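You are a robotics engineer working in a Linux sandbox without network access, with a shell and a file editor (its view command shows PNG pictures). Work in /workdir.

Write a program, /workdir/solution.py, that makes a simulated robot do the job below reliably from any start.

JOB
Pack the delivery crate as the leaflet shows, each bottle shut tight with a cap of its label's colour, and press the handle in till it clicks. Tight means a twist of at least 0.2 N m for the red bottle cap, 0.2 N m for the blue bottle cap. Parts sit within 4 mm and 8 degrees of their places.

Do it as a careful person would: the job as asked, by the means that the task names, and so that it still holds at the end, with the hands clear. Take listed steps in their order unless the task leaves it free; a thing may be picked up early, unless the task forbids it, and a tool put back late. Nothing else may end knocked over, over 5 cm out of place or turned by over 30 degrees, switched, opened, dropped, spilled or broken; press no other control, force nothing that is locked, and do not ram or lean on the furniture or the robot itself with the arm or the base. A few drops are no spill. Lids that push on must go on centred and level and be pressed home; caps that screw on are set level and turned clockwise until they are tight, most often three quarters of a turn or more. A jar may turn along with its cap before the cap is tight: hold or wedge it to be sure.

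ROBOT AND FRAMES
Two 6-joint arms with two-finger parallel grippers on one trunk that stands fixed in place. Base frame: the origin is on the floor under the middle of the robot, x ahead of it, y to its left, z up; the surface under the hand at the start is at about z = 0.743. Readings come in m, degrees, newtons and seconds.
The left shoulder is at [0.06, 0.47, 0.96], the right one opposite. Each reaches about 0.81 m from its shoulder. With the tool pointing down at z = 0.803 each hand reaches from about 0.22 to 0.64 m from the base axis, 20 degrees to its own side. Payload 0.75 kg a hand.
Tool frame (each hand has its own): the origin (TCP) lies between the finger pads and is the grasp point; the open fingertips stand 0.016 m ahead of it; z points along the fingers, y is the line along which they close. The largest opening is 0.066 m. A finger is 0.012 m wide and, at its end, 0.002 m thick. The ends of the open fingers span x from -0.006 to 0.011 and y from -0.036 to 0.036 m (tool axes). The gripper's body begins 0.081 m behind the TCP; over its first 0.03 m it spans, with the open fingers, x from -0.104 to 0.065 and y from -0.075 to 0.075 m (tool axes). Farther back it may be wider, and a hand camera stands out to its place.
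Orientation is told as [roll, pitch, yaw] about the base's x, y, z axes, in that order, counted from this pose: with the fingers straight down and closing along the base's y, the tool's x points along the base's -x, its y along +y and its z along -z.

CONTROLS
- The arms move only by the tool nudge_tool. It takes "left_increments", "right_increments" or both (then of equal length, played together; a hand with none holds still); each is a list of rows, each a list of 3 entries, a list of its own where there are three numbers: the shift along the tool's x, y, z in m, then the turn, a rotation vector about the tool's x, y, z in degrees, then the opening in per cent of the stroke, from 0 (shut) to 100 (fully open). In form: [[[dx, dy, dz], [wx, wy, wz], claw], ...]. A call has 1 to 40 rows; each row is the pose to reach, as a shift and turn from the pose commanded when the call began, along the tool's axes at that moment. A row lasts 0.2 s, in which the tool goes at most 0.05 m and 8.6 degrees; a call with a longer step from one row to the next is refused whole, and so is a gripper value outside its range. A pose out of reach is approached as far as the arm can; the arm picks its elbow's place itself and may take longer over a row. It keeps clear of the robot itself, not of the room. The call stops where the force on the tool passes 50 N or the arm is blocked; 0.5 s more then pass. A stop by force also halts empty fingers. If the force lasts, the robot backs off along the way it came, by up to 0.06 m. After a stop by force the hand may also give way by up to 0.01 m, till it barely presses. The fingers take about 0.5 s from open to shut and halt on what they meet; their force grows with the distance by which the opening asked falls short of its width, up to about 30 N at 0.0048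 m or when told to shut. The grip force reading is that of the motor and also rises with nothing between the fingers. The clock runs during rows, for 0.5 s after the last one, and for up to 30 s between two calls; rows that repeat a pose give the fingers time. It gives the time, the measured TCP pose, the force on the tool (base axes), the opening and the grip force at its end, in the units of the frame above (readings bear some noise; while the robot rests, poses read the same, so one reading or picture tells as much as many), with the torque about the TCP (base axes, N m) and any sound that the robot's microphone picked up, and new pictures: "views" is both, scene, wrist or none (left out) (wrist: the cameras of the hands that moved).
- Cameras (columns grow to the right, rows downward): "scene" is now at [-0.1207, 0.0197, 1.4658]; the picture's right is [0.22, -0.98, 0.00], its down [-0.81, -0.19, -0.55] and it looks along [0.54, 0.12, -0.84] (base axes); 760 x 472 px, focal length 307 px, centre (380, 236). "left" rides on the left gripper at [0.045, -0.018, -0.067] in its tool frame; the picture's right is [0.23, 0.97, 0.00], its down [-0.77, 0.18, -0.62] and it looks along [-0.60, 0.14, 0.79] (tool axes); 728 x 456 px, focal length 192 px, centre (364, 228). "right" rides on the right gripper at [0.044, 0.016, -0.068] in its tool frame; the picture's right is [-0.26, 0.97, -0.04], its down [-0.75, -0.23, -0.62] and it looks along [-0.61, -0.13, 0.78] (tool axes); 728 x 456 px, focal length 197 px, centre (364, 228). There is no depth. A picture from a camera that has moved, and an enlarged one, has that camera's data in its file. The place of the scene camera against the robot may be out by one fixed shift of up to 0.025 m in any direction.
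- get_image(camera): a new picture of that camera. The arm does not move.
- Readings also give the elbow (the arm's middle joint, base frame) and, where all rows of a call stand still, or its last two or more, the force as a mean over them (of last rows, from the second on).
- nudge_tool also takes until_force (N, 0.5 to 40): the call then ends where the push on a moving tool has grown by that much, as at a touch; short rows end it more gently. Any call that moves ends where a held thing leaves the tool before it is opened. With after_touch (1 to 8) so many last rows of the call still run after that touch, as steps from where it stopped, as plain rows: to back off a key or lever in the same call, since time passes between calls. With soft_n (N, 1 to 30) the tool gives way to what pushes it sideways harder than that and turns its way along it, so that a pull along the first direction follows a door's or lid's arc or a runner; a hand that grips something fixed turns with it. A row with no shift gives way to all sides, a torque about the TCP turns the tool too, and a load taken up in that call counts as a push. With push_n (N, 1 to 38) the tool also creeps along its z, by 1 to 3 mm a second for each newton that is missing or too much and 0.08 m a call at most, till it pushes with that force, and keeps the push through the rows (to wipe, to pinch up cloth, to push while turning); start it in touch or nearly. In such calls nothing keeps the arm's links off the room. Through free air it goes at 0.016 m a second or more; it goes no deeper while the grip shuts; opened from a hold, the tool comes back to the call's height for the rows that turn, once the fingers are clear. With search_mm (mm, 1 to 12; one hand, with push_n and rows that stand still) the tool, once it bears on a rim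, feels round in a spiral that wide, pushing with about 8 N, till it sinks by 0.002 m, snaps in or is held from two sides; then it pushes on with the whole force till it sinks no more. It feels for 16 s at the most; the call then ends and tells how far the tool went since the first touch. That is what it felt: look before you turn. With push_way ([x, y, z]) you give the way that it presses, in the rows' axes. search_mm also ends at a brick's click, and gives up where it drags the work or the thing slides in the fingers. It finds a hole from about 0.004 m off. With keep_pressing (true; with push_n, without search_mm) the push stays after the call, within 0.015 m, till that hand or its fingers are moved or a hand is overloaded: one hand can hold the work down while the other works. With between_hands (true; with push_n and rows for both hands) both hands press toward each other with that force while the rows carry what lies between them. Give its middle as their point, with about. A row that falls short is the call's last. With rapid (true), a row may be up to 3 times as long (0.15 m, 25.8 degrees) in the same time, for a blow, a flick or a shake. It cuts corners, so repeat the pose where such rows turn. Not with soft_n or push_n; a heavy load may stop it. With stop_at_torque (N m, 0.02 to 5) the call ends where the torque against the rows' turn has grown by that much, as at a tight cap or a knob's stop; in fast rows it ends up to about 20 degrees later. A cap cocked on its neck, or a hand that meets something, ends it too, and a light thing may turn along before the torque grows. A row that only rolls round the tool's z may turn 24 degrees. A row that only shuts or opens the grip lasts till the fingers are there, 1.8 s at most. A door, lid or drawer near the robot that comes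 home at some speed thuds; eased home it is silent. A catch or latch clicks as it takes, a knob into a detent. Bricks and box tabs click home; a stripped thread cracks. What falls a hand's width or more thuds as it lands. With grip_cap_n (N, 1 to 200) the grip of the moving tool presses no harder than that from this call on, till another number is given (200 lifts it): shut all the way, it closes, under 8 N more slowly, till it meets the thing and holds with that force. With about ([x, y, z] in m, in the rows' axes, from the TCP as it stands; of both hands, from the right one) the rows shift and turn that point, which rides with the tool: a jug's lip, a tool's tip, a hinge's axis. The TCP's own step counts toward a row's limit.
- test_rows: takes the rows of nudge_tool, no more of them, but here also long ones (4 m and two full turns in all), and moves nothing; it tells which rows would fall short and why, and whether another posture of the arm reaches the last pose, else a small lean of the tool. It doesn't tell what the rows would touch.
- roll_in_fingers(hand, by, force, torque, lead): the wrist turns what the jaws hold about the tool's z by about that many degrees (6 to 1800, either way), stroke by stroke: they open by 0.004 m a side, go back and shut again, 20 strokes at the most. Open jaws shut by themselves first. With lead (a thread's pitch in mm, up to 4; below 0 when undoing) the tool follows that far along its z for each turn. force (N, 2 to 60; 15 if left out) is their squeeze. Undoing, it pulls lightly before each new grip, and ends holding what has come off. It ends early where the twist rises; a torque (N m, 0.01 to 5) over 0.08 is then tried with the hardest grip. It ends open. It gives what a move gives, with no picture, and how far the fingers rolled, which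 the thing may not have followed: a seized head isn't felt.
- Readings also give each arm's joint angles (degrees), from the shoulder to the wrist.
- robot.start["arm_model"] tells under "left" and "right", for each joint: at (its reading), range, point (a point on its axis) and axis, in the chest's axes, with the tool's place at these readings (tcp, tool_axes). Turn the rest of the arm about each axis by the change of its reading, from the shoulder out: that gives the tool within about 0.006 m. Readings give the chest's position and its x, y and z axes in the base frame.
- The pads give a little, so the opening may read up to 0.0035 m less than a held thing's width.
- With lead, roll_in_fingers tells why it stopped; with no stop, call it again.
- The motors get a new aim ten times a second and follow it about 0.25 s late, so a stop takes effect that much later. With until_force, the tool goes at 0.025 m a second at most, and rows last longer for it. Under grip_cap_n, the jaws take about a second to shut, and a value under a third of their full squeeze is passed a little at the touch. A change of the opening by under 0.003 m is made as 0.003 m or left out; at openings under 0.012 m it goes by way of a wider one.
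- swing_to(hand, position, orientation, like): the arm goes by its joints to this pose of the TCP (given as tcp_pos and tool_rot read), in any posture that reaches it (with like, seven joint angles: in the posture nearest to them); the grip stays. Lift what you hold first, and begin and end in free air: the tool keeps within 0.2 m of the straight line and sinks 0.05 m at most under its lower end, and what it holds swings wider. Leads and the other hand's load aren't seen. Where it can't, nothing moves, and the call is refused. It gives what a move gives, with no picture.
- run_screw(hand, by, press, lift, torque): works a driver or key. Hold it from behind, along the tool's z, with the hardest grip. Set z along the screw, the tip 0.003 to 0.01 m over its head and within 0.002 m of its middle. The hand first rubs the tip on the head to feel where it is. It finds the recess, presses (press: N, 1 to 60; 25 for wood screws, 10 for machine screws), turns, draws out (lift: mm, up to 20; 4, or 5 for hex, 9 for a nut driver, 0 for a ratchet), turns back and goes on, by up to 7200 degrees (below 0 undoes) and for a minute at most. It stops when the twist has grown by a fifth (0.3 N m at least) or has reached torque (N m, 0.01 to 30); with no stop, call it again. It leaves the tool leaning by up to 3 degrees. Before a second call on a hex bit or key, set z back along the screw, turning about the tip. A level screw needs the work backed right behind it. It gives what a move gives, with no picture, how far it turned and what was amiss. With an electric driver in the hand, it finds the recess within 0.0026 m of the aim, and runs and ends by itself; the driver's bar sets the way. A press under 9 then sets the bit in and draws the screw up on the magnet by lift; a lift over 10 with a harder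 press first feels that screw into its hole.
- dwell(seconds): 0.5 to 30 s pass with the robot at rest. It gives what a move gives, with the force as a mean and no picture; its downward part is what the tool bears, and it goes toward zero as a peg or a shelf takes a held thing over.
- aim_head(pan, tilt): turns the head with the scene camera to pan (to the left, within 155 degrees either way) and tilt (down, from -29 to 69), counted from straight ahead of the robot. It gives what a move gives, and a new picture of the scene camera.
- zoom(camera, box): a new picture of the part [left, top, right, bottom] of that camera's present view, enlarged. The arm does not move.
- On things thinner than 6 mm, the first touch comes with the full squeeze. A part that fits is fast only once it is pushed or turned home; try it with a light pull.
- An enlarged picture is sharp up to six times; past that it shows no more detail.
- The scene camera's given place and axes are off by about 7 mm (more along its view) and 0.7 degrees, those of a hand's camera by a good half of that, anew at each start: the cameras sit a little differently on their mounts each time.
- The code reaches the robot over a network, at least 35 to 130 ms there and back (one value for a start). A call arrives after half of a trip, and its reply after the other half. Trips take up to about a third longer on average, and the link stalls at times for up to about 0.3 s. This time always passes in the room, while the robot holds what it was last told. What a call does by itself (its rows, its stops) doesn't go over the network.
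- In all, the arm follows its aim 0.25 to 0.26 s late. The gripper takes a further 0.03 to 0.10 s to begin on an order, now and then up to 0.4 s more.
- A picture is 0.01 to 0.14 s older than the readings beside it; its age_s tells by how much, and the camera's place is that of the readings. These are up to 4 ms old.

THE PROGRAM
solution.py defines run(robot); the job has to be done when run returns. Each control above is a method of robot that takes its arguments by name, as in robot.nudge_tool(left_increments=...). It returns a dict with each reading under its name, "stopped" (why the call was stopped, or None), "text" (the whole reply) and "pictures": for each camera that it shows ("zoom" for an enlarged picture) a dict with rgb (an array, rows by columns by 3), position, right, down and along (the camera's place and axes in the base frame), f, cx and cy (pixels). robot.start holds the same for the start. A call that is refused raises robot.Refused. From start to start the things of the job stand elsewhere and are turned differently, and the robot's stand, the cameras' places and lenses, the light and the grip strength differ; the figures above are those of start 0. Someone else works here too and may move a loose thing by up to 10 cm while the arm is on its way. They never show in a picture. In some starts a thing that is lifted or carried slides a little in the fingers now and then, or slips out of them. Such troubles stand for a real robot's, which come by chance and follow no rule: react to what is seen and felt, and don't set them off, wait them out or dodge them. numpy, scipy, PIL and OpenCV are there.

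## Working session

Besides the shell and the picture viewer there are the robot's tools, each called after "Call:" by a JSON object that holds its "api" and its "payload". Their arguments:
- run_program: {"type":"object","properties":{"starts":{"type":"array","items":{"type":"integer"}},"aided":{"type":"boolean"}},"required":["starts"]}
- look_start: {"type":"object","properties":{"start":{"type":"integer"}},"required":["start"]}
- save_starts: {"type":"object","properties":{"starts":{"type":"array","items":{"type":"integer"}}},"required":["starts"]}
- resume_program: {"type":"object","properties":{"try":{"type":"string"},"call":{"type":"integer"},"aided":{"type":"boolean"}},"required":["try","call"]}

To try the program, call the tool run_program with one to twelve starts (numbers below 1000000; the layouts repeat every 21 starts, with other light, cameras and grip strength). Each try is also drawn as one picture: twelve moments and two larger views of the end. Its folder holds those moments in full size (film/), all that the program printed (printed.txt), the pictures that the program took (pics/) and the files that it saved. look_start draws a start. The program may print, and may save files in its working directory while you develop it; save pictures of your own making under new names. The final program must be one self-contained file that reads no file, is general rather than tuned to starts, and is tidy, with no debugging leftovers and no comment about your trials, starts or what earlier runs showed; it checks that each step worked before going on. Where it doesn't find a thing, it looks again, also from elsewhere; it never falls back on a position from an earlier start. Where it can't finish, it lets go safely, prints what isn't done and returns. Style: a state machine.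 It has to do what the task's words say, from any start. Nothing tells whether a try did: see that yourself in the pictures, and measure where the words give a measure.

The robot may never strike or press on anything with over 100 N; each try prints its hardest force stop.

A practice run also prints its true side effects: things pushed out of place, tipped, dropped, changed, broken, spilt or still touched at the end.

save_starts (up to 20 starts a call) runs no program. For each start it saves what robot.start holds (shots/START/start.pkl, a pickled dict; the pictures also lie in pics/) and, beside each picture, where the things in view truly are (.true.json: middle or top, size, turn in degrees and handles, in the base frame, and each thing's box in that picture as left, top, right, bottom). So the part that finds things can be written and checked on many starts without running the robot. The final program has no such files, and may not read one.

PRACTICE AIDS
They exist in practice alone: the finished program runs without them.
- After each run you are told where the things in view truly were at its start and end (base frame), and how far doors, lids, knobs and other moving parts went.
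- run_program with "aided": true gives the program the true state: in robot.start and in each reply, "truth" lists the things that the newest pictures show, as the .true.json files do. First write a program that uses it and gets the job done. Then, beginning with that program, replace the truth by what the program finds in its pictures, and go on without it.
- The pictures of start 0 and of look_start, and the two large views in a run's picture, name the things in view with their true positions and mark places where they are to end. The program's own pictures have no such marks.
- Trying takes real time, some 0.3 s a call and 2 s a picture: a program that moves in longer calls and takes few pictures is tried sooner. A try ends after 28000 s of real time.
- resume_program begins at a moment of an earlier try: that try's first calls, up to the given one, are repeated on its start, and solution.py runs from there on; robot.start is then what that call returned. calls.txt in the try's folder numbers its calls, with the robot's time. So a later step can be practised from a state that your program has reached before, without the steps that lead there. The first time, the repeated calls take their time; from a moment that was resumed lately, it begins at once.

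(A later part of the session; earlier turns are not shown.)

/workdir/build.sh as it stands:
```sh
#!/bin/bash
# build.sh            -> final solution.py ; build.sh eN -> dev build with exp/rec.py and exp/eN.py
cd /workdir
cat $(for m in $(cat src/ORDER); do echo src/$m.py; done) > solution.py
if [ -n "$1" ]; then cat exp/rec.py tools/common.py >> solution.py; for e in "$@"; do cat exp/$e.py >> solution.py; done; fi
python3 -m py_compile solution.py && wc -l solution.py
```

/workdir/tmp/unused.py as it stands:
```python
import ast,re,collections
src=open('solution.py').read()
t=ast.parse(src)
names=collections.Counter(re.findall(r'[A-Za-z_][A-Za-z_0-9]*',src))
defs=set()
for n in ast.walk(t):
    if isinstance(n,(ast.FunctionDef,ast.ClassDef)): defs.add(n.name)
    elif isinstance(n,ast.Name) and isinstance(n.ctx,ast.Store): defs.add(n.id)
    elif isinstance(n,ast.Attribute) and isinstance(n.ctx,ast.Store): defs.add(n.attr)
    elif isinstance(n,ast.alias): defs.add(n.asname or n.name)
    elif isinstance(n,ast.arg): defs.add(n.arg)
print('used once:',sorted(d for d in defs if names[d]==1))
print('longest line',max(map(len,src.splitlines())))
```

```bash
cd /workdir && wc -l src/*.py && cat src/job.py | sed -n 1,420p
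```

```text
   246 src/arms.py
   163 src/geom.py
   469 src/job.py
   154 src/models.py
   395 src/planner.py
   590 src/vision.py
   432 src/workplace.py
  2449 total


# ---------------------------------------------------------------- the job

PATIENCE, RETRY_SHIFTS = 6, (0, 0.8, 1.6, 0, -0.8, 1.2, 0.4)
TIGHT, CAP_PITCH, HOLD_DOWN = 0.2, 3 * MM, 12
TROUBLES = Setback, ArithmeticError, IndexError, ValueError


@dataclass(eq=False)
class Seat:
    """A place that the leaflet shows: in mm on the crate or on another seat's thing, and how deep the part goes in."""
    shape: Shape
    at: tuple
    yaw: float
    depth: float
    drop: float
    host: object = None
    thing: Body = None
    done: bool = False
    rounds: int = 0


def leaflet():
    """The leaflet's steps in their order, each with its seats."""
    bottles = [Seat(BOTTLE[colour], (48 * end, 30.8 * s, FLOOR), 0, 56, 105) for colour, end in ((RED, -1), (BLUE, 1)) for s in (-1, 1)]
    return [[Seat(LONG_DIVIDER, (0, 0, FLOOR), 0, 56, 72)],
            [Seat(SHORT_DIVIDER, (17 * s, 0, FLOOR), 90 * DEG, 56, 72) for s in (-1, 1)],
            [Seat(ICE_PACK, (0, 30.8 * s, FLOOR), 90 * DEG, 56, 72) for s in (-1, 1)],
            bottles,
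            [Seat(CAP[bottle.shape.colour], (0, 0, 127), 0, 11, 30, bottle) for bottle in bottles],
            [Seat(HANDLE, (0, 0, 27.5), 0, 38, 58)]]


def slip_spread(shape, first=False):
    """How a held thing may lie off its supposed pose, in the tool's axes."""
    flat = np.r_[3 * MM, 0.3 * MM * first, 3 * MM, 0.6 * DEG * first, 4 * DEG, 0.4 * DEG * first]
    return flat if shape in DIVIDERS else np.maximum(flat, loose(0.5 * MM, 2 * DEG))


class Job:
    """The state machine. Each state is a method that gives the next one."""

    def __init__(self, robot):
        self.rig = Rig(robot)
        self.place = Workplace(self.rig)
        self.planner = Planner(self.place)
        self.steps, self.seat, self.carry, self.origin = leaflet(), None, None, None
        self.seats, self.giving_up, self.unfound = sum(self.steps, []), False, set()
        self.tries, self.skid = 0, np.zeros(3)

    @property
    def arm(self):
        return self.carry.grip.arm

    @property
    def mm(self):
        return MM * self.place.crate.scale

    def host_of(self, seat):
        return seat.host.thing if seat.host else self.place.crate

    def goals_for(self, seat):
        count = seat.shape.symmetry or 24
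        return [Frame(upright(*np.multiply(seat.at, self.mm), seat.yaw + 2 * math.pi * k / count), self.host_of(seat))
                for k in range(count)]

    def loose_things(self, shape):
        return [thing for thing in self.place.all_of(shape) if all(thing is not seat.thing for seat in self.seats)]

    def travel(self, arm, q):
        arm.trim = np.eye(4)
        arm.follow(self.planner.route(arm, q))

    def park(self, arm):
        if not arm.at_home:
            self.travel(arm, arm.home)
            if not arm.load:
                arm.set_jaws(STROKE)

    def hand_at(self, height, shift=0.0, dip=0.0):
        """The hand's pose that holds the load so high over its goal, shifted and dipping toward the goal's x."""
        return shifted(self.carry.goal.pose, Z * height) @ pose(X * shift, rot(Y * dip)) @ inverse(self.arm.load.T)

    def load_offset(self):
        return step_to(self.carry.goal.pose, self.carry.thing.pose)

    def run(self, state):
        setbacks = collections.Counter()
        while state:
            try:
                state = state()
            except TROUBLES as setback:
                print(f"{state.__name__}: {setback}")
                setbacks[self.seat] += 1
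                self.planner.failed += [self.carry] * (state in (self.grasp, self.bring, self.enter, self.sink))
                self.giving_up = setbacks[self.seat] >= PATIENCE
                state = self.recover if setbacks[self.seat] < PATIENCE + 3 else self.abandon

    def survey(self):
        for arm in self.rig.arms:
            arm.follow(arm.sweep(arm.q, arm.home))
        self.place.survey()
        return self.plan

    def unblocking(self, thing):
        """A carry that takes away a small thing or the crate to make room around a thing, or None."""
        movable = [other for shape in SMALL_THINGS for other in self.loose_things(shape) if other is not thing]
        return self.planner.make_room(thing, movable + [self.place.crate])

    def clearing(self):
        """A carry that frees a cap which would be hard to take once the bottles stand in the crate, or None."""
        place, planner = self.place, self.planner
        if any(seat.thing for seat in self.steps[3]):
            return None
        bottles = [Body(seat.shape, self.goals_for(seat)[0].T, place.crate, place.crate.scale) for seat in self.steps[3]]
        for cap in self.loose_things(CAP[RED]) + self.loose_things(CAP[BLUE]):
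            later = [thing for thing in place.obstacles(cap) if thing.shape not in (ICE_PACK, *DIVIDERS, *BOTTLE.values())]
            hemmed_in = len(list(itertools.islice(planner.free_grips(cap, later + bottles), 4))) < 4
            if hemmed_in and (carry := planner.set_aside(cap, [place.crate]) or self.unblocking(cap)):
                return carry
        return None

    def filling(self, seat, things):
        """The best carry that fills a seat with one of the things or brings one nearer to it, or None."""
        planner, aim = self.planner, (self.goals_for(seat), seat.drop * self.mm)
        small = seat.shape in SMALL_THINGS
        carries = [planner.carry(thing, *aim, LYING_TOLL * (small and lean_of(thing.pose) > 20 * DEG)) for thing in things]
        if not any(carry and carry.cost < 4 for carry in carries):
            carries += [planner.relay(thing, *aim, int(not small or lean_of(thing.pose) > 2.5)) for thing in things]
        for handovers in (1, 2):
            if not any(carries) and seat.shape not in BOTTLE.values():
                carries = [planner.relay(thing, *aim, handovers) for thing in things]
        if not any(carries):
            carries = [planner.fetch(thing) or self.unblocking(thing) for thing in things]
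        return min(filter(None, carries), key=lambda carry: carry.cost, default=None)

    def plan(self):
        seats = next(filter(None, ([seat for seat in step if not seat.done] for step in self.steps)), None)
        if not seats or self.giving_up:
            return self.inspect
        self.seat = max(seats, key=lambda seat: bool(seat.thing) + min(norm(self.goals_for(seat)[0].pose[:3, 3] - arm.shoulder)
                                                                       for arm in self.rig.arms))
        if self.seat.thing:
            return self.tighten if self.seat.host else self.press
        self.place.take_stock(self.place.glance())
        if set(self.place.missing()) - self.unfound:
            return self.search
        if strays := self.place.strays():
            fitting = [thing for thing in strays if thing.shape is self.seat.shape]
            self.carry = self.filling(self.seat, fitting) or self.planner.set_aside(strays[0], [self.place.crate])
        else:
            self.carry = self.clearing() or self.filling(self.seat, self.loose_things(self.seat.shape))
        self.seat.rounds += 1
        if not self.carry or self.seat.rounds > 2 * PATIENCE:
            raise Setback(f"no hand can bring the {self.seat.shape.name}")
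        return self.approach

    def search(self):
        for arm in self.rig.arms:
            self.park(arm)
        for effort in range(4):
            if self.place.missing() and (effort < 2 or self.seat.shape in self.place.missing()):
                self.place.search(effort)
        self.unfound = set(self.place.missing())
        if not self.loose_things(self.seat.shape):
            self.unfound = set()
            raise Setback(f"the {self.seat.shape.name} is not in sight")
        return self.plan

    def approach(self):
        arm, thing, grip = self.arm, self.carry.thing, self.carry.grip
        other = self.rig.other(arm)
        if not other.load:
            self.park(other)
            arm.relax()
        arm.opening = grip.opening
        self.travel(arm, arm.joints(backed_off(thing.pose @ grip.T, STANDOFF)))
        level = not other.load and np.abs(thing.pose[2, :3]).max() > math.cos(1 * DEG)
        turn = 3 * DEG * (thing.shape.symmetry > 0 or abs(thing.pose[2, 2]) < 0.5)
        before = thing.skin
        if self.place.sight(arm, thing, sliding(3 * MM, turn, 0.5 * MM) if level else loose(2 * MM, 2 * DEG)) < 0.45:
            if not other.load and thing is not self.place.crate:
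                self.place.lose(thing)
            raise Setback(f"the {thing.shape.name} is not where it was")
        return self.grasp if other.load or np.abs(thing.skin - before).max() < 5 * MM else self.plan

    def grasp(self):
        arm, thing, grip = self.arm, self.carry.thing, self.carry.grip
        T, giver = thing.pose @ grip.T, self.rig.other(arm)
        if not giver.load:
            self.origin = Frame(inverse(self.place.table.T) @ thing.pose, self.place.table)
        arm.glide(backed_off(T, 0.03), T, speed=0.04)
        if not -4.5 * MM < arm.set_jaws(0) - grip.width < 2.5 * MM + 0.012 * (thing.shape is ICE_PACK):
            raise Setback(f"the fingers missed the {thing.shape.name}")
        thing.put(T @ inverse(grip.held), arm.hand)
        thing.T[1, 3] -= apply(thing.T @ grip.held, PAD)[1]
        arm.load, arm.load_width = thing, arm.width
        if thing is self.place.crate:
            return self.slide
        if giver.load:
            self.let_go(giver, 0.02)
            self.park(giver)
        else:
            arm.glide(*self.planner.lift_off(arm), speed=0.05)
        arm.load_width = arm.width
        if self.place.sight(arm, thing, slip_spread(thing.shape, True)) < 0.35:
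            raise Setback(f"the {thing.shape.name} does not show in the fingers")
        askew = norm((apply(thing.pose @ grip.held, PAD) - apply(arm.hand.T, PAD))[:2]) > 5.5 * MM
        if askew and thing.shape in BOTTLE.values() and lean_of(self.origin.pose) < 5 * DEG:
            self.carry.goal = self.origin
            return self.set_down
        return self.bring

    def slide(self):
        """Draw the crate over the table, as it may be too heavy to lift; then make up for what the arm has given."""
        arm, goal = self.arm, self.hand_at(0)
        with contextlib.suppress(Setback):
            arm.glide(goal, speed=0.02)
            arm.glide(shifted(goal, (goal - arm.hand.T)[:3, 3] * (1, 1, 0)), speed=0.02)
        return self.release

    def bring(self):
        self.travel(self.arm, self.arm.joints(self.hand_at(0 if self.carry.onward else self.hover)))
        if self.carry.onward:
            self.carry = self.carry.onward
            return self.approach
        self.tries, self.rig.clicked = 0, False
        return self.enter if self.depth else self.set_down

    @property
    def depth(self):
        return self.seat.depth * self.mm if self.carry.goal.rides_on(self.place.crate) else 0.0

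    @property
    def hover(self):
        return self.depth + 16 * MM

    def look_at_load(self):
        self.place.sight(self.arm, self.arm.load, slip_spread(self.arm.load.shape), *[self.place.crate] * bool(self.depth))
        if not self.arm.reaches(self.hand_at(0)):
            raise Setback(f"the {self.arm.load.shape.name} cannot be put there as it lies in the fingers")

    def again(self, state, trouble):
        self.tries += 1
        if self.tries >= len(RETRY_SHIFTS):
            raise Setback(f"the {self.carry.thing.shape.name} {trouble}")
        return state

    def set_down(self):
        self.look_at_load()
        self.arm.glide(self.hand_at(0), speed=0.02)
        self.arm.glide(self.hand_at(-1 * MM), speed=0.002, press=3)
        return self.release

    def foot_height(self):
        """How high the highest corner of the load's foot is over the goal."""
        load = self.carry.thing
        foot = load.shape.corners[load.shape.corners[:, 2] < load.shape.low[2] + 1 * MM]
        return load.point(foot)[:, 2].max() - self.carry.goal.pose[2, 3]

    def enter(self):
        """Bring the load's foot past the rim; where it skids over the rim instead, aim to the other side next time.

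        A divider turns in the fingers if its far end catches, so that end leads, clear of its wall."""
        arm, depth = self.arm, self.depth
        self.look_at_load()
        far_end = -math.copysign(arm.load.shape in DIVIDERS, apply(inverse(arm.load.T), PAD)[0])

        def at(height, lead):
            dip = 2.5 * MM * lead * far_end
            T = self.hand_at(depth + height * MM + abs(dip), -1.6 * MM * lead * far_end, dip / arm.load.shape.high[0])
            return shifted(T, -self.skid * RETRY_SHIFTS[self.tries] * MM)

        arm.hover_at(at(10, 1), 0.012)
        arm.hover_at(at(3, 1), 0.012)
        arm.glide(at(-5, 1), at(-7, 0.5), at(-11, 0), speed=0.012)
        self.look_at_load()
        if self.foot_height() < depth - 4.5 * MM:
            return self.sink
        self.skid = unit(self.load_offset()[:3] * (1, 1, 0))
        arm.glide(shifted(arm.hand.T, 0.015 * Z), self.hand_at(self.hover), speed=0.04)
        return self.again(self.enter, "catches on the rim")

    def sink(self):
        """Lower the load in steps till it bears on its seat."""
        arm = self.arm
        for height in np.linspace(self.load_offset()[2], 0, 2 + int(max(0, self.load_offset()[2]) / 0.016))[1:]:
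            arm.glide(self.hand_at(height), speed=0.025)
            if self.load_offset()[2] > height + 6 * MM:
                break
        else:
            arm.glide(self.hand_at(-2 * MM), speed=0.005, press=4)
            arm.lean(0)
        self.look_at_load()
        if self.foot_height() < 3 * MM:
            return self.release
        arm.glide(shifted(self.hand_at(self.foot_height() + 5 * MM), rot(Z * 2.4 * self.tries) @ X * 1.5 * MM), speed=0.02)
        return self.again(self.sink, "does not go home")

    def let_go(self, arm, play):
        arm.load = None
        arm.follow([arm.q])
        arm.set_jaws(arm.width + play)
        arm.glide(backed_off(arm.hand.T, STANDOFF), speed=0.06)

    def release(self):
        arm, thing, goal = self.arm, self.carry.thing, self.carry.goal
        thing.put(shifted(goal.pose, Z * max(0, self.load_offset()[2])) if self.depth else self.place.laid_down(thing), goal.parent)
        self.let_go(arm, 0.012)
        if self.depth:
            self.seat.thing, self.seat.done = thing, thing.shape in (ICE_PACK, *DIVIDERS, *BOTTLE.values())
            self.check_seat(arm)
        else:
            self.place.sight(arm, thing, sliding(3 * MM, 3 * DEG))
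        return self.plan

    @property
    def sunk(self):
        """How far the present seat's thing has gone down from where it was set."""
        return self.goals_for(self.seat)[0].T[2, 3] - self.seat.thing.T[2, 3]

    def tighten(self):
        """Screw a cap down stroke by stroke, leaning on it toward the end so that the crate stays put.

        It is tight when the twist is far over the mark, or over it while the pads slip or the crate turns."""
        cap = self.seat.thing
        arm, first, stroke = self.planner.stroke(cap)

        def at(angle, rise=0.0):
            return pose(cap.point(pinch_point(cap)) + Z * rise, rot(-Z * angle * DEG)) @ first

        def turn(start, end, pitch=0.0, press=0.0):
            angles = np.linspace(start, end, 2 + int(abs(end - start) / 8))[1:]
            arm.follow([arm.joints(at(angle, -pitch * (0.3 + angle / 360))) for angle in angles], press)
            return arm.twist

        self.park(self.rig.other(arm))
        arm.opening = CAP_OPENING
        self.travel(arm, arm.joints(at(0, 0.025)))
        self.check_seat(arm)
        arm.glide(at(0), speed=0.03)
        crate, friction, turned, stiff, tight = self.place.crate.pose, [], 0, [], False
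        while not tight:
            if turned > 900:
                raise Setback(f"the {cap.shape.name} does not get tight")
            friction.append(turn(0, 5))
            if abs(arm.set_jaws(0) - 35 * self.mm) > 4 * MM:
                raise Setback(f"the fingers missed the {cap.shape.name}")
            angle, twist = 5, 0
            while angle < stroke and not tight:
                pace = 5 if stiff or twist > 0.6 * TIGHT else 12 if turned > 330 or self.sunk > 2.8 * MM else 30
                step = min(stroke - angle, pace)
                twist = turn(angle, angle + step, CAP_PITCH, HOLD_DOWN * (pace < 30)) - np.mean(friction)
                angle, turned = angle + step, turned + step
                if twist > 1.15 * TIGHT:
                    stiff.append(twist)
                    self.check_seat(arm)
                    tight = twist > 2.5 * TIGHT or len(stiff) > 9 or step_to(crate, self.place.crate.pose)[5] < -2.5 * DEG
            if arm.press:
                arm.lean(0)
            arm.set_jaws(CAP_OPENING)
            self.check_seat(arm)
            if not tight:
                friction.append(-turn(angle, 0))
        arm.glide(at(angle, 0.025), speed=0.05)
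        if self.sunk < 1.2 * MM and turned < 250:
            raise Setback(f"the {cap.shape.name} binds before it is down")
        print(f"the {cap.shape.name} is tight at {max(stiff):.2f} N m")
        self.seat.done = True
        return self.plan

    def press(self):
        """Lean on the handle's bar with the fingertips, harder and harder, till it clicks."""
        handle = self.seat.thing
        arm, touch = self.planner.push(handle, Z * 169.8 * self.mm, 0.01)
        self.park(self.rig.other(arm))
        arm.opening = 0.01
        self.travel(arm, arm.joints(shifted(handle.pose @ touch, 0.02 * Z)))
        self.check_seat(arm)
        for height in (8 * MM, 0):
            arm.glide(shifted(handle.pose @ touch, Z * height), speed=0.02)
        for force in range(10, 43, 4):
            clicked = self.rig.clicked
            arm.lean(force)
            if clicked or norm(step_to(handle.pose @ touch, arm.hand.T)[:3]) > 0.012:
                break
        arm.lean(0)
        arm.glide(shifted(arm.hand.T, 0.025 * Z), speed=0.04)
        self.check_seat(arm)
        self.seat.done = self.rig.clicked or self.sunk > 0.65 * MM and force > 40
        if not self.seat.done:
            raise Setback("the handle did not click")
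        print("the handle has clicked in" if self.rig.clicked else "the handle is down at its stop, though no click was heard")
        return self.plan

    def check_seat(self, arm):
        """Look at the thing in the present seat. Where it is gone or stands proud, the seat counts as empty again."""
        seat, thing = self.seat, self.seat.thing
        shown = self.place.sight(arm, thing, sliding(0.7 * MM, 0.6 * DEG, 2.5 * MM), self.place.crate)
        offset = thing.pose[:3, 3] - self.goals_for(seat)[0].pose[:3, 3]
        if shown < 0.3 or offset[2] > 4 * MM or norm(offset) > (10 if seat.host else 5) * MM:
            seat.thing, seat.done = None, False
            if shown < 0.3:
                self.place.lose(thing)
            raise Setback(f"the {thing.shape.name} does not sit in its place")

    def touch_down(self, arm):
        """Lower the load till it bears on whatever lies under it."""
        for T in line_between(arm.hand.T, self.planner.landing(arm), 0.01):
            arm.glide(T, speed=0.03)
            if arm.hand.T[2, 3] > T[2, 3] + 4 * MM:
                return

    def still_holds(self, arm):
        """Whether the load is in the fingers as it was. One that has caught there otherwise is lowered, to be let go."""
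        if arm.set_jaws(0) < 2.5 * MM:
            return False
        if abs(arm.width - arm.load_width) < 4 * MM and self.place.sight(arm, arm.load, 2 * slip_spread(arm.load.shape, True)) > 0.5:
            return True
```

```bash
cd /workdir/tools && export OMP_NUM_THREADS=1 && timeout 550 python3 t43.py 053_start5263 053_start5266 053_start5251 053_start5254 2>&1 | tail -30; cd ..; sed -n 420,470p src/job.py
```

```text
51 t30 mid -5..17 m5 450:15 450:2 450:0 460:26 463:51 464:63 463:22
51 t20 mid 0..18 m8 446:7 456:34 461:33 465:43 465:28 465:63 465:11
51 t0 mid -4..11 m6 454:22 459:30 464:32 465:26 466:46 466:64 466:32
51 t0 mid 1..9 m6 466:43 466:43 466:26 466:15 466:44 466:61 466:28
54 t15 mid 0..10 m4 485:18 490:16 491:27 491:24 491:47 492:75 491:23
54 t0 mid 1..10 m6 464:10 476:17 481:20 485:21 490:48 490:54 490:1
54 t0 mid -3..8 m5 499:24 504:17 505:35 504:21 505:47 505:63 505:21
54 t0 mid -3..10 m4 491:9 492:48 492:38 492:31 492:34 492:61 492:16
63 t0 mid -4..9 m5 395:20 400:22 404:19 407:50 407:34 407:59 406:24
63 t0 mid 2..8 m4 370:6 383:9 394:17 400:18 404:16 408:54 407:27
63 t0 mid 0..9 m5 383:12 394:16 399:23 404:20 407:42 408:65 407:30
63 t0 mid 2..8 m5 381:6 393:18 398:17 403:21 408:37 408:62 408:25
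66 t0 mid 0..12 m6 479:9 491:8 503:23 507:28 512:25 515:74 514:21
66 t0 mid -4..10 m6 479:9 491:12 503:21 508:25 513:22 516:87 515:17
66 t0 mid -1..11 m6 517:22 519:21 519:-1 519:1 528:29 530:65 530:23
66 t0 mid 0..11 m6 489:13 501:18 504:23 509:28 514:26 515:67 514:27
            return True
        self.touch_down(arm)
        return False

    def recover(self):
        """After a setback: take the empty hands away, and put down what is still held."""
        if self.place.ground is None:
            return self.report if self.giving_up else self.survey
        for arm in self.rig.arms:
            if arm.load and not self.still_holds(arm):
                self.place.lose(arm.load)
                arm.load = None
            if not arm.load and not arm.at_home:
                arm.set_jaws(min(STROKE, arm.width + 0.012))
                arm.glide(backed_off(arm.hand.T, 0.02), speed=0.05)
                self.park(arm)
        for arm in self.rig.arms:
            if arm.load:
                self.carry = self.planner.put_back(arm, self.origin)
                return self.bring
        return self.plan

    def abandon(self):
        """The last resort: put down what is held where it is, and take the hands away."""
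        for arm in self.rig.arms:
            with contextlib.suppress(*TROUBLES):
                if arm.load:
                    self.touch_down(arm)
            with contextlib.suppress(*TROUBLES):
                if not arm.at_home or arm.load:
                    self.let_go(arm, 0.012)
        return self.report

    def inspect(self):
        """With the hands clear, look once more at the parts that show."""
        for arm in self.rig.arms:
            self.park(arm)
        for self.seat in self.steps[4] + self.steps[5]:
            if self.seat.done:
                self.check_seat(self.rig.left)
        return self.report

    def report(self):
        undone = [seat.shape.name for seat in self.seats if not seat.done]
        print("not done: " + ", ".join(undone) if undone else "the crate is packed")


def run(robot):
    job = Job(robot)
    job.run(job.survey)
```

```bash
cd /workdir && rm -rf runs/*/pics; ./build.sh && python3 tmp/unused.py; wc -l solution.py; awk '{ if (length($0)>140) print FILENAME": "FNR }' solution.py; grep -n -i -E "open\(|pickle|truth|trace|debug" solution.py | head; cp solution.py tmp/solution_ctx12a.py; md5sum solution.py; head -30 solution.py
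```

```text
2449 solution.py
used once: []
longest line 140
2449 solution.py
176:    def __init__(self, corners, colour, traced=True):
179:        self.traced = traced and colour < OPAQUE
212:        traced = [(s.edge_points(2 * MM), s.colour) for s in solids if s.traced]
213:        self.trace = np.vstack([np.zeros((0, 4, 3))] + [rows for rows, _ in traced])
214:        self.trace_colour = np.array([colour for rows, colour in traced for _ in rows], int)
273:                        Solid(brim + ring(35, 115, 16), drink, traced=False),
565:        trace = body.shape.trace[:None if picture.may_show(body) else 0]
566:        points = body.point(trace[:, 0])
567:        way, n1, n2 = (trace[:, k] @ axes.T for k in (1, 2, 3))
578:        own = body.shape.trace_colour[rows]
82df35f0a860056e8f76bf95ecf6a640  solution.py
"""Packs the delivery crate: dividers, ice packs, bottles, their caps screwed tight, and the handle pressed in.

Job, at the end of the file, is the state machine. It knows where things are by fitting their shapes to the pictures,
has each grip and way planned around them, and checks each step by sight, grip width, twist or sound."""

import collections
import contextlib
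import functools
import itertools
import math
from dataclasses import dataclass

import cv2
import numpy as np
from scipy import ndimage
from scipy.spatial import ConvexHull
from scipy.spatial.transform import Rotation
from scipy.stats import qmc

# ---------------------------------------------------------------- geometry

MM = 1e-3
DEG = math.pi / 180
X, Y, Z = np.eye(3)


def unit(v):
    v = np.asarray(v, float)
    return v / np.maximum(np.linalg.norm(v, axis=-1, keepdims=True), 1e-12)
```

Call:
{"api": "run_program", "payload": {"starts": [6308,6314,6317,6318,6320,6312,6302,6309]}}

```text
start 6308: the program ran to its end; ended at 1361 s after 1207 calls; force stops 0; side effects: none; picture: runs/054_start6308/film.png
truly, at the start (base frame, m): long divider middle [0.474, 0.322, 0.766], turned -110.0 degrees; short divider middle [0.435, 0.336, 0.766], turned 70.0 degrees; ice pack middle [0.686, 0.198, 0.784], turned -112.0 degrees; short divider middle [0.396, 0.351, 0.766], turned -110.0 degrees; ice pack middle [0.651, 0.297, 0.784], turned 4.0 degrees; black coffee bottle middle [0.655, -0.054, 0.806], turned 112.0 degrees; black coffee bottle middle [0.546, -0.164, 0.806], turned -92.0 degrees; milk coffee bottle middle [0.632, 0.035, 0.806], turned -133.0 degrees; milk coffee bottle middle [0.325, -0.023, 0.806], turned -104.0 degrees; red bottle cap middle [0.63, 0.152, 0.743], turned 143.0 degrees; red bottle cap middle [0.368, 0.163, 0.743], turned -96.0 degrees; blue bottle cap middle [0.283, -0.087, 0.743], turned -35.0 degrees; blue bottle cap middle [0.373, 0.075, 0.743], turned -50.0 degrees; carrying handle middle [0.391, -0.189, 0.744], turned -103.0 degrees; delivery crate middle [0.496, 0.079, 0.768], turned -97.0 degrees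; blue drip filter middle [0.288, -0.349, 0.765], turned -114.0 degrees
truly, at the end (base frame, m): ice pack middle [0.531, 0.075, 0.794], turned -98.0 degrees; ice pack middle [0.466, 0.085, 0.794], turned 82.0 degrees; black coffee bottle middle [0.473, 0.134, 0.816], turned 78.0 degrees; black coffee bottle middle [0.537, 0.125, 0.816], turned -100.0 degrees; milk coffee bottle middle [0.458, 0.036, 0.816], turned 170.0 degrees; milk coffee bottle middle [0.522, 0.027, 0.816], turned -98.0 degrees; red bottle cap middle [0.473, 0.134, 0.882], turned -80.0 degrees; red bottle cap middle [0.537, 0.125, 0.882], turned 118.0 degrees; blue bottle cap middle [0.458, 0.036, 0.882], turned -123.0 degrees; blue bottle cap middle [0.522, 0.027, 0.882], turned 179.0 degrees; carrying handle middle [0.498, 0.08, 0.853], turned 82.0 degrees; blue drip filter middle [0.288, -0.349, 0.765], turned -114.0 degrees; red drip filter middle [0.421, -0.373, 0.765], turned -72.0 degrees; gold filter lid middle [0.269, -0.437, 0.748], turned -70.0 degrees; slotted stand middle [0.432, 0.337, 0.744], turned -111.0 degrees; blue filter lid middle [0.411, -0.501, 0.748], turned -69.0 degrees
the blue cap is tight at 0.87 N m
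the blue cap is tight at 1.33 N m
the red cap is tight at 0.85 N m
the red cap is tight at 1.05 N m
the handle has clicked in
the crate is packed

start 6314: the program ran to its end; ended at 1174 s after 1014 calls; force stops 0; side effects: none; picture: runs/054_start6314/film.png
truly, at the start (base frame, m): long divider middle [0.319, 0.245, 0.77], turned 83.0 degrees; short divider middle [0.28, 0.234, 0.77], turned 84.0 degrees; ice pack middle [0.593, 0.1, 0.786], turned -151.0 degrees; short divider middle [0.243, 0.253, 0.77], turned 83.0 degrees; ice pack middle [0.608, 0.302, 0.786], turned 53.0 degrees; black coffee bottle middle [0.293, -0.002, 0.806], turned -28.0 degrees; black coffee bottle middle [0.55, -0.236, 0.806], turned -89.0 degrees; milk coffee bottle middle [0.536, -0.088, 0.806], turned -119.0 degrees; milk coffee bottle middle [0.389, 0.292, 0.806], turned -22.0 degrees; red bottle cap middle [0.299, 0.119, 0.748], turned 54.0 degrees; red bottle cap middle [0.224, 0.057, 0.748], turned -29.0 degrees; blue bottle cap middle [0.446, -0.084, 0.748], turned -51.0 degrees; blue bottle cap middle [0.558, 0.029, 0.748], turned 144.0 degrees; carrying handle middle [0.374, -0.216, 0.75], turned -92.0 degrees; delivery crate middle [0.426, 0.086, 0.772], turned -86.0 degrees; slotted stand middle [0.281, 0.249, 0.75], turned -97.0 degrees
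truly, at the end (base frame, m): short divider middle [0.398, 0.072, 0.774], turned -176.0 degrees; ice pack middle [0.367, 0.086, 0.796], turned -86.0 degrees; short divider middle [0.396, 0.104, 0.774], turned -176.0 degrees; ice pack middle [0.427, 0.09, 0.796], turned 94.0 degrees; black coffee bottle middle [0.423, 0.136, 0.816], turned 2.0 degrees; black coffee bottle middle [0.364, 0.132, 0.816], turned 1.0 degrees; milk coffee bottle middle [0.371, 0.04, 0.816], turned -87.0 degrees; milk coffee bottle middle [0.431, 0.045, 0.816], turned -87.0 degrees; red bottle cap middle [0.364, 0.132, 0.877], turned -174.0 degrees; red bottle cap middle [0.423, 0.136, 0.877], turned -48.0 degrees; blue bottle cap middle [0.431, 0.045, 0.877], turned 113.0 degrees; blue bottle cap middle [0.371, 0.04, 0.877], turned -10.0 degrees; carrying handle middle [0.397, 0.088, 0.849], turned 94.0 degrees; red drip filter middle [0.401, -0.415, 0.77], turned -101.0 degrees; blue drip filter middle [0.267, -0.392, 0.77], turned -127.0 degrees; gold filter lid middle [0.308, -0.494, 0.754], turned -76.0 degrees
the blue cap is tight at 1.08 N m
the blue cap is tight at 0.91 N m
the red cap is tight at 0.81 N m
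the red cap is tight at 0.77 N m
the handle has clicked in
the crate is packed

start 6317: the program ran to its end; ended at 1314 s after 1110 calls; force stops 0; side effects: none; picture: runs/054_start6317/film.png
truly, at the start (base frame, m): long divider middle [0.396, 0.295, 0.762], turned 52.0 degrees; short divider middle [0.354, 0.327, 0.767], turned 53.0 degrees; ice pack middle [0.282, 0.178, 0.783], turned -52.0 degrees; short divider middle [0.299, 0.345, 0.762], turned 55.0 degrees; ice pack middle [0.55, -0.155, 0.783], turned -149.0 degrees; black coffee bottle middle [0.434, 0.172, 0.803], turned 95.0 degrees; black coffee bottle middle [0.647, -0.195, 0.803], turned -127.0 degrees; milk coffee bottle middle [0.609, -0.057, 0.803], turned 32.0 degrees; milk coffee bottle middle [0.61, 0.18, 0.803], turned -164.0 degrees; red bottle cap middle [0.262, -0.135, 0.746], turned -25.0 degrees; red bottle cap middle [0.312, 0.028, 0.746], turned -175.0 degrees; blue bottle cap middle [0.649, 0.115, 0.746], turned 167.0 degrees; blue bottle cap middle [0.29, -0.048, 0.746], turned -107.0 degrees; carrying handle middle [0.415, -0.233, 0.748], turned -67.0 degrees; delivery crate middle [0.424, 0.013, 0.769], turned -110.0 degrees; slotted stand middle [0.354, 0.327, 0.748], turned -127.0 degrees
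truly, at the end (base frame, m): long divider middle [0.426, 0.012, 0.771], turned -111.0 degrees; ice pack middle [0.454, 0.002, 0.793], turned 69.0 degrees; ice pack middle [0.399, 0.023, 0.793], turned 69.0 degrees; black coffee bottle middle [0.469, 0.045, 0.813], turned 67.0 degrees; black coffee bottle middle [0.415, 0.066, 0.813], turned -112.0 degrees; milk coffee bottle middle [0.437, -0.04, 0.813], turned 67.0 degrees; milk coffee bottle middle [0.382, -0.019, 0.813], turned 157.0 degrees; red bottle cap middle [0.415, 0.066, 0.872], turned -152.0 degrees; red bottle cap middle [0.469, 0.045, 0.872], turned -4.0 degrees; blue bottle cap middle [0.382, -0.019, 0.872], turned -33.0 degrees; blue bottle cap middle [0.437, -0.04, 0.872], turned 110.0 degrees; carrying handle middle [0.426, 0.013, 0.846], turned 69.0 degrees; blue drip filter middle [0.279, -0.424, 0.769], turned -117.0 degrees; red drip filter middle [0.437, -0.423, 0.769], turned -61.0 degrees; slotted stand middle [0.352, 0.329, 0.748], turned -128.0 degrees; gold filter lid middle [0.35, -0.494, 0.753], turned -45.0 degrees
bring: the left arm was stopped: stopped in row 4 (left hand): the held thing left the tool; the commanded pose is now the measured one
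the red cap is tight at 0.69 N m
the blue cap is tight at 0.75 N m
the blue cap is tight at 0.51 N m
the red cap is tight at 0.57 N m
the handle has clicked in
the crate is packed

start 6318: the program ran to its end; ended at 1191 s after 1076 calls; force stops 0; side effects: none; picture: runs/054_start6318/film.png
truly, at the start (base frame, m): long divider middle [0.336, 0.318, 0.762], turned 97.0 degrees; short divider middle [0.298, 0.313, 0.762], turned 97.0 degrees; ice pack middle [0.718, -0.101, 0.778], turned -10.0 degrees; short divider middle [0.26, 0.309, 0.762], turned 97.0 degrees; ice pack middle [0.661, -0.053, 0.778], turned -99.0 degrees; black coffee bottle middle [0.628, 0.279, 0.798], turned -72.0 degrees; black coffee bottle middle [0.612, 0.067, 0.798], turned 47.0 degrees; milk coffee bottle middle [0.433, 0.398, 0.798], turned 85.0 degrees; milk coffee bottle middle [0.497, 0.325, 0.798], turned -107.0 degrees; red bottle cap middle [0.37, 0.071, 0.741], turned -13.0 degrees; red bottle cap middle [0.312, 0.423, 0.741], turned -99.0 degrees; blue bottle cap middle [0.368, 0.155, 0.741], turned -59.0 degrees; blue bottle cap middle [0.399, -0.024, 0.741], turned 168.0 degrees; carrying handle middle [0.444, -0.146, 0.742], turned -70.0 degrees; slotted stand middle [0.298, 0.313, 0.742], turned -83.0 degrees; delivery crate middle [0.498, 0.164, 0.764], turned -85.0 degrees
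truly, at the end (base frame, m): long divider middle [0.498, 0.164, 0.766], turned 93.0 degrees; ice pack middle [0.469, 0.163, 0.788], turned 93.0 degrees; ice pack middle [0.529, 0.166, 0.788], turned 94.0 degrees; black coffee bottle middle [0.525, 0.212, 0.808], turned -89.0 degrees; black coffee bottle middle [0.466, 0.208, 0.808], turned 90.0 degrees; milk coffee bottle middle [0.471, 0.117, 0.808], turned 92.0 degrees; milk coffee bottle middle [0.531, 0.121, 0.808], turned -178.0 degrees; red bottle cap middle [0.525, 0.212, 0.868], turned -159.0 degrees; red bottle cap middle [0.466, 0.208, 0.868], turned 24.0 degrees; blue bottle cap middle [0.531, 0.121, 0.868], turned 78.0 degrees; blue bottle cap middle [0.471, 0.117, 0.868], turned 52.0 degrees; carrying handle middle [0.498, 0.165, 0.841], turned 94.0 degrees; blue drip filter middle [0.407, -0.324, 0.764], turned -84.0 degrees; slotted stand middle [0.295, 0.314, 0.742], turned -83.0 degrees; gold filter lid middle [0.442, -0.424, 0.747], turned -117.0 degrees; locking peg middle [0.487, -0.471, 0.742], turned -41.0 degrees
the blue cap is tight at 1.01 N m
the blue cap is tight at 0.67 N m
the red cap is tight at 0.90 N m
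the red cap is tight at 0.70 N m
the handle has clicked in
the crate is packed

start 6320: the program ran to its end; ended at 1196 s after 1050 calls; force stops 0; side effects: none; picture: runs/054_start6320/film.png
truly, at the start (base frame, m): long divider middle [0.475, 0.278, 0.762], turned 86.0 degrees; short divider middle [0.438, 0.281, 0.762], turned 86.0 degrees; ice pack middle [0.632, -0.346, 0.778], turned -88.0 degrees; short divider middle [0.4, 0.284, 0.762], turned 86.0 degrees; ice pack middle [0.712, 0.17, 0.778], turned 34.0 degrees; black coffee bottle middle [0.594, 0.364, 0.798], turned -125.0 degrees; black coffee bottle middle [0.677, -0.262, 0.798], turned -1.0 degrees; milk coffee bottle middle [0.357, -0.048, 0.798], turned 81.0 degrees; milk coffee bottle middle [0.597, -0.11, 0.798], turned -151.0 degrees; red bottle cap middle [0.314, 0.047, 0.741], turned 90.0 degrees; red bottle cap middle [0.608, 0.252, 0.741], turned -152.0 degrees; blue bottle cap middle [0.547, -0.204, 0.741], turned 83.0 degrees; blue bottle cap middle [0.356, 0.114, 0.741], turned -172.0 degrees; carrying handle middle [0.345, -0.208, 0.742], turned -95.0 degrees; slotted stand middle [0.438, 0.281, 0.742], turned -94.0 degrees; delivery crate middle [0.5, 0.073, 0.764], turned -92.0 degrees
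truly, at the end (base frame, m): long divider middle [0.502, 0.071, 0.766], turned 88.0 degrees; short divider middle [0.501, 0.056, 0.766], turned 178.0 degrees; ice pack middle [0.473, 0.072, 0.787], turned 88.0 degrees; short divider middle [0.502, 0.087, 0.766], turned 178.0 degrees; ice pack middle [0.531, 0.071, 0.787], turned 88.0 degrees; black coffee bottle middle [0.533, 0.116, 0.807], turned 176.0 degrees; black coffee bottle middle [0.475, 0.118, 0.807], turned 84.0 degrees; milk coffee bottle middle [0.529, 0.025, 0.807], turned 88.0 degrees; milk coffee bottle middle [0.471, 0.028, 0.807], turned -94.0 degrees; red bottle cap middle [0.533, 0.116, 0.867], turned 96.0 degrees; red bottle cap middle [0.475, 0.118, 0.867], turned 122.0 degrees; blue bottle cap middle [0.471, 0.028, 0.867], turned -31.0 degrees; blue bottle cap middle [0.529, 0.025, 0.867], turned 46.0 degrees; carrying handle middle [0.502, 0.072, 0.84], turned 88.0 degrees; red drip filter middle [0.378, -0.384, 0.76], turned -100.0 degrees; blue drip filter middle [0.275, -0.366, 0.76], turned -100.0 degrees
the blue cap is tight at 1.20 N m
the blue cap is tight at 0.86 N m
the red cap is tight at 1.06 N m
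the red cap is tight at 1.10 N m
the handle has clicked in
the crate is packed

start 6312: the program ran to its end; ended at 1264 s after 1100 calls; force stops 0; side effects: none; picture: runs/054_start6312/film.png
truly, at the start (base frame, m): long divider middle [0.374, 0.38, 0.776], turned 111.0 degrees; short divider middle [0.356, 0.368, 0.776], turned 114.0 degrees; ice pack middle [0.632, 0.024, 0.791], turned 63.0 degrees; short divider middle [0.323, 0.353, 0.776], turned 114.0 degrees; ice pack middle [0.475, 0.329, 0.791], turned -61.0 degrees; black coffee bottle middle [0.703, 0.23, 0.811], turned -156.0 degrees; black coffee bottle middle [0.367, 0.205, 0.811], turned 56.0 degrees; milk coffee bottle middle [0.544, 0.431, 0.811], turned -170.0 degrees; milk coffee bottle middle [0.659, -0.115, 0.811], turned -73.0 degrees; red bottle cap middle [0.447, -0.029, 0.755], turned 130.0 degrees; red bottle cap middle [0.404, 0.053, 0.755], turned -4.0 degrees; blue bottle cap middle [0.684, 0.096, 0.755], turned -81.0 degrees; blue bottle cap middle [0.367, 0.002, 0.755], turned -71.0 degrees; carrying handle middle [0.468, -0.17, 0.756], turned -83.0 degrees; slotted stand middle [0.356, 0.368, 0.756], turned -66.0 degrees; delivery crate middle [0.53, 0.194, 0.778], turned -116.0 degrees
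truly, at the end (base frame, m): ice pack middle [0.467, 0.207, 0.801], turned -116.0 degrees; ice pack middle [0.518, 0.181, 0.801], turned -116.0 degrees; black coffee bottle middle [0.486, 0.246, 0.82], turned 150.0 degrees; black coffee bottle middle [0.537, 0.22, 0.82], turned 62.0 degrees; milk coffee bottle middle [0.498, 0.141, 0.82], turned 152.0 degrees; milk coffee bottle middle [0.446, 0.167, 0.82], turned -30.0 degrees; red bottle cap middle [0.486, 0.246, 0.879], turned 101.0 degrees; red bottle cap middle [0.537, 0.22, 0.879], turned -20.0 degrees; blue bottle cap middle [0.446, 0.167, 0.879], turned -78.0 degrees; blue bottle cap middle [0.498, 0.141, 0.879], turned -70.0 degrees; carrying handle middle [0.492, 0.194, 0.853], turned -116.0 degrees; slotted stand middle [0.353, 0.368, 0.756], turned -66.0 degrees; blue drip filter middle [0.449, -0.32, 0.775], turned -83.0 degrees; gold filter lid middle [0.455, -0.417, 0.761], turned -114.0 degrees; locking peg middle [0.494, -0.507, 0.755], turned -81.0 degrees; red drip filter middle [0.553, -0.308, 0.775], turned -83.0 degrees
the blue cap is tight at 0.57 N m
the red cap is tight at 0.51 N m
the blue cap is tight at 0.53 N m
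the red cap is tight at 0.54 N m
the handle has clicked in
the crate is packed

start 6302: the program ran to its end; ended at 1170 s after 1055 calls; force stops 0; side effects: none; picture: runs/054_start6302/film.png
truly, at the start (base frame, m): long divider middle [0.355, 0.268, 0.769], turned 87.0 degrees; short divider middle [0.317, 0.271, 0.769], turned 87.0 degrees; ice pack middle [0.544, 0.387, 0.785], turned -99.0 degrees; short divider middle [0.279, 0.273, 0.769], turned 87.0 degrees; ice pack middle [0.642, 0.066, 0.785], turned -136.0 degrees; black coffee bottle middle [0.633, -0.105, 0.805], turned 142.0 degrees; black coffee bottle middle [0.595, -0.194, 0.805], turned 6.0 degrees; milk coffee bottle middle [0.441, 0.278, 0.805], turned 54.0 degrees; milk coffee bottle middle [0.604, 0.181, 0.805], turned -160.0 degrees; red bottle cap middle [0.615, 0.26, 0.748], turned 143.0 degrees; red bottle cap middle [0.302, 0.143, 0.748], turned 77.0 degrees; blue bottle cap middle [0.308, -0.097, 0.748], turned 83.0 degrees; blue bottle cap middle [0.585, 0.319, 0.748], turned 152.0 degrees; carrying handle middle [0.43, -0.118, 0.749], turned -80.0 degrees; slotted stand middle [0.317, 0.271, 0.749], turned -93.0 degrees; delivery crate middle [0.491, 0.123, 0.771], turned -78.0 degrees
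truly, at the end (base frame, m): long divider middle [0.491, 0.122, 0.773], turned -79.0 degrees; short divider middle [0.488, 0.138, 0.773], turned 11.0 degrees; ice pack middle [0.52, 0.129, 0.795], turned -79.0 degrees; short divider middle [0.494, 0.107, 0.773], turned 11.0 degrees; ice pack middle [0.462, 0.116, 0.795], turned -79.0 degrees; black coffee bottle middle [0.454, 0.162, 0.815], turned -172.0 degrees; black coffee bottle middle [0.512, 0.173, 0.815], turned 99.0 degrees; milk coffee bottle middle [0.529, 0.084, 0.815], turned 99.0 degrees; milk coffee bottle middle [0.471, 0.072, 0.815], turned -171.0 degrees; red bottle cap middle [0.454, 0.162, 0.875], turned 29.0 degrees; red bottle cap middle [0.512, 0.173, 0.875], turned 40.0 degrees; blue bottle cap middle [0.471, 0.072, 0.875], turned 2.0 degrees; blue bottle cap middle [0.529, 0.084, 0.875], turned 72.0 degrees; carrying handle middle [0.491, 0.123, 0.848], turned -79.0 degrees; gold filter lid middle [0.397, -0.412, 0.754], turned -89.0 degrees; blue drip filter middle [0.381, -0.298, 0.769], turned -116.0 degrees
the blue cap is tight at 0.53 N m
the blue cap is tight at 0.53 N m
the red cap is tight at 0.64 N m
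the red cap is tight at 0.54 N m
the handle has clicked in
the crate is packed

start 6309: the program ran to its end; ended at 1268 s after 1163 calls; force stops 0; side effects: none; picture: runs/054_start6309/film.png
truly, at the start (base frame, m): long divider middle [0.508, 0.28, 0.779], turned 110.0 degrees; short divider middle [0.486, 0.265, 0.779], turned 110.0 degrees; ice pack middle [0.616, -0.28, 0.796], turned 141.0 degrees; short divider middle [0.43, 0.252, 0.779], turned 110.0 degrees; ice pack middle [0.677, 0.132, 0.796], turned 12.0 degrees; black coffee bottle middle [0.633, 0.331, 0.818], turned -135.0 degrees; black coffee bottle middle [0.544, -0.205, 0.818], turned 70.0 degrees; milk coffee bottle middle [0.638, -0.018, 0.818], turned 159.0 degrees; milk coffee bottle middle [0.508, -0.351, 0.818], turned -94.0 degrees; red bottle cap middle [0.598, -0.133, 0.755], turned -120.0 degrees; red bottle cap middle [0.338, 0.014, 0.755], turned -138.0 degrees; blue bottle cap middle [0.327, -0.109, 0.755], turned 119.0 degrees; blue bottle cap middle [0.341, 0.094, 0.755], turned -101.0 degrees; carrying handle middle [0.377, -0.265, 0.757], turned -95.0 degrees; delivery crate middle [0.494, 0.051, 0.781], turned -113.0 degrees; slotted stand middle [0.469, 0.266, 0.757], turned -70.0 degrees
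truly, at the end (base frame, m): ice pack middle [0.524, 0.037, 0.806], turned 67.0 degrees; ice pack middle [0.465, 0.063, 0.806], turned 68.0 degrees; black coffee bottle middle [0.543, 0.083, 0.828], turned -115.0 degrees; black coffee bottle middle [0.484, 0.108, 0.828], turned 154.0 degrees; milk coffee bottle middle [0.446, 0.018, 0.828], turned 154.0 degrees; milk coffee bottle middle [0.505, -0.007, 0.828], turned -115.0 degrees; red bottle cap middle [0.484, 0.108, 0.893], turned 149.0 degrees; red bottle cap middle [0.543, 0.083, 0.893], turned -167.0 degrees; blue bottle cap middle [0.505, -0.007, 0.893], turned -30.0 degrees; blue bottle cap middle [0.446, 0.018, 0.893], turned -117.0 degrees; carrying handle middle [0.494, 0.051, 0.864], turned 67.0 degrees; blue drip filter middle [0.281, -0.432, 0.775], turned -113.0 degrees; red drip filter middle [0.409, -0.444, 0.775], turned -96.0 degrees; gold filter lid middle [0.29, -0.523, 0.761], turned -60.0 degrees; blue filter lid middle [0.412, -0.569, 0.761], turned -74.0 degrees; gold drip filter middle [0.545, -0.447, 0.775], turned -53.0 degrees
the blue cap is tight at 0.56 N m
the red cap is tight at 0.74 N m
the blue cap is tight at 0.87 N m
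the red cap is tight at 0.62 N m
the handle has clicked in
the crate is packed
```

```bash
cd /workdir; ls runs/054_start6308 runs/054_start6308/film; cat tools/mont.py; python3 -c "
from PIL import Image
im=Image.open('runs/054_start6308/film.png');print(im.size)"; ls runs/054_start6308/pics | tail -8
```

```text
runs/054_start6308:
calls.txt
film
film.png
pics
printed.txt
solution.py

runs/054_start6308/film:
00_0s.png
01_33s.png
02_69s.png
03_163s.png
04_231s.png
05_321s.png
06_444s.png
07_616s.png
08_807s.png
09_995s.png
10_1161s.png
11_1361s.png
import sys,cv2,numpy as np
# usage: mont.py out cols scale files...
out,cols,sc=sys.argv[1],int(sys.argv[2]),float(sys.argv[3])
ims=[]
for f in sys.argv[4:]:
    im=cv2.imread(f)
    im=cv2.resize(im,None,fx=sc,fy=sc,interpolation=cv2.INTER_AREA if sc<1 else cv2.INTER_CUBIC)
    cv2.putText(im,f.split('/')[-1][:-4],(3,12),0,0.4,(0,255,255),1)
    ims.append(im)
h=max(i.shape[0] for i in ims);w=max(i.shape[1] for i in ims)
ims=[cv2.copyMakeBorder(i,0,h-i.shape[0],0,w-i.shape[1],0) for i in ims]
while len(ims)%cols: ims.append(np.zeros_like(ims[0]))
cv2.imwrite(out,np.vstack([np.hstack(ims[i:i+cols]) for i in range(0,len(ims),cols)]))
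(1280, 1000)
990_left.json
990_left.png
993_zoom.json
993_zoom.png
994_zoom.json
994_zoom.png
995_left.json
995_left.png
```

View /workdir/runs/054_start6308/film.png

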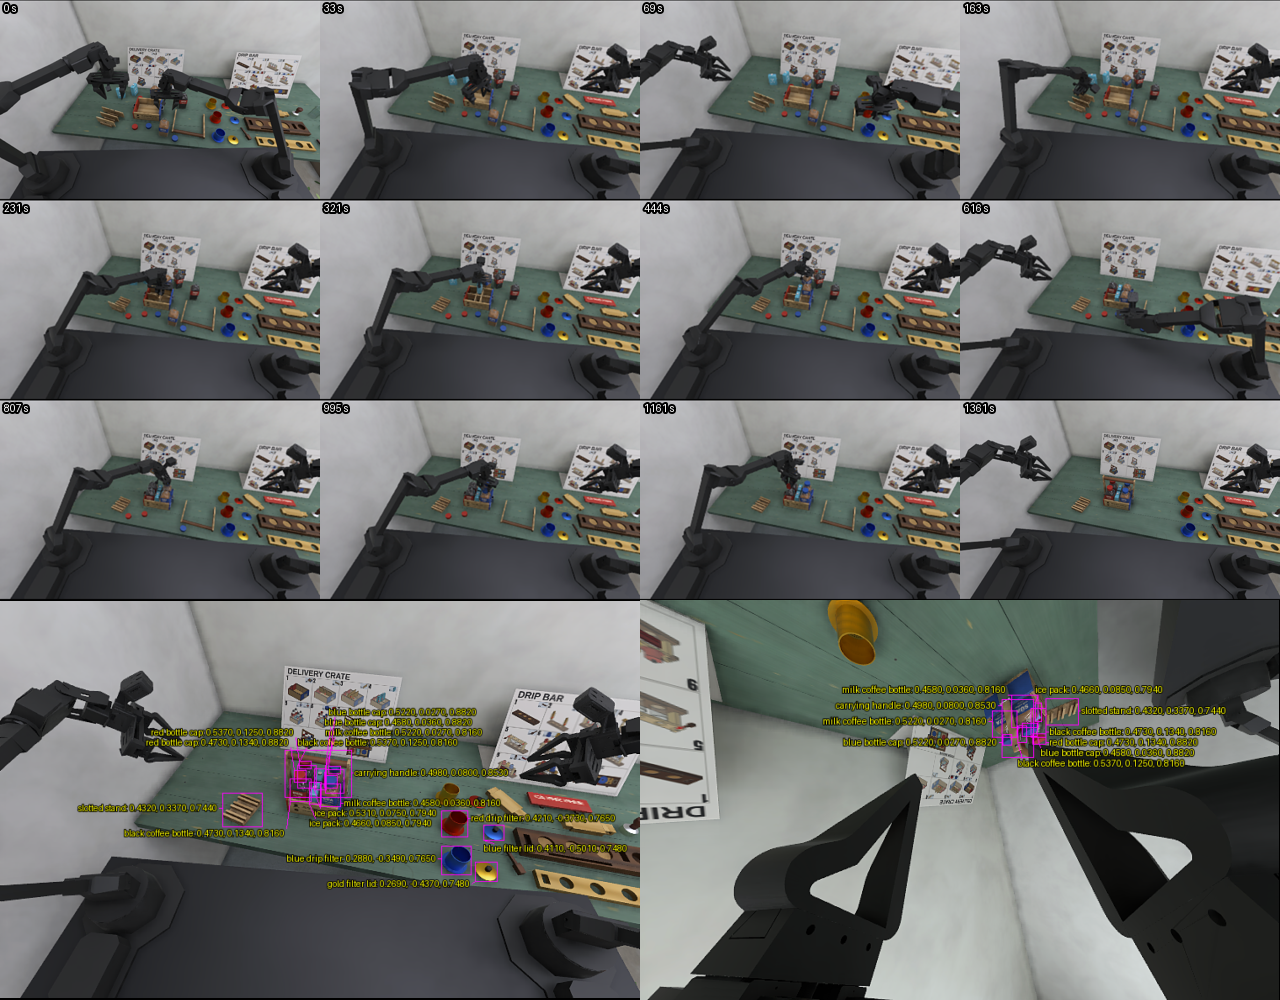

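```bash
cd /workdir && cat > tools/ends.py <<'E'
import sys,glob,cv2,numpy as np,os
out=sys.argv[1]; ims=[]
for d in sorted(x for p in sys.argv[2:] for x in glob.glob(f'/workdir/runs/{p}*')):
    z=sorted(glob.glob(d+'/pics/*_zoom.png'),key=lambda f:int(os.path.basename(f).split('_')[0]))
    im=cv2.imread(z[-1]); s=400/max(im.shape[:2]); im=cv2.resize(im,None,fx=s,fy=s,interpolation=cv2.INTER_AREA)
    im=cv2.copyMakeBorder(im,0,400-im.shape[0],0,400-im.shape[1],0)
    cv2.putText(im,d.split('start')[-1],(3,16),0,0.6,(0,255,255),2); ims.append(im)
while len(ims)%4: ims.append(np.zeros_like(ims[0]))
cv2.imwrite(out,np.vstack([np.hstack(ims[i:i+4]) for i in range(0,len(ims),4)]))
E
python3 tools/ends.py tmp/q1.png 054_
```

```text
(no output)
```

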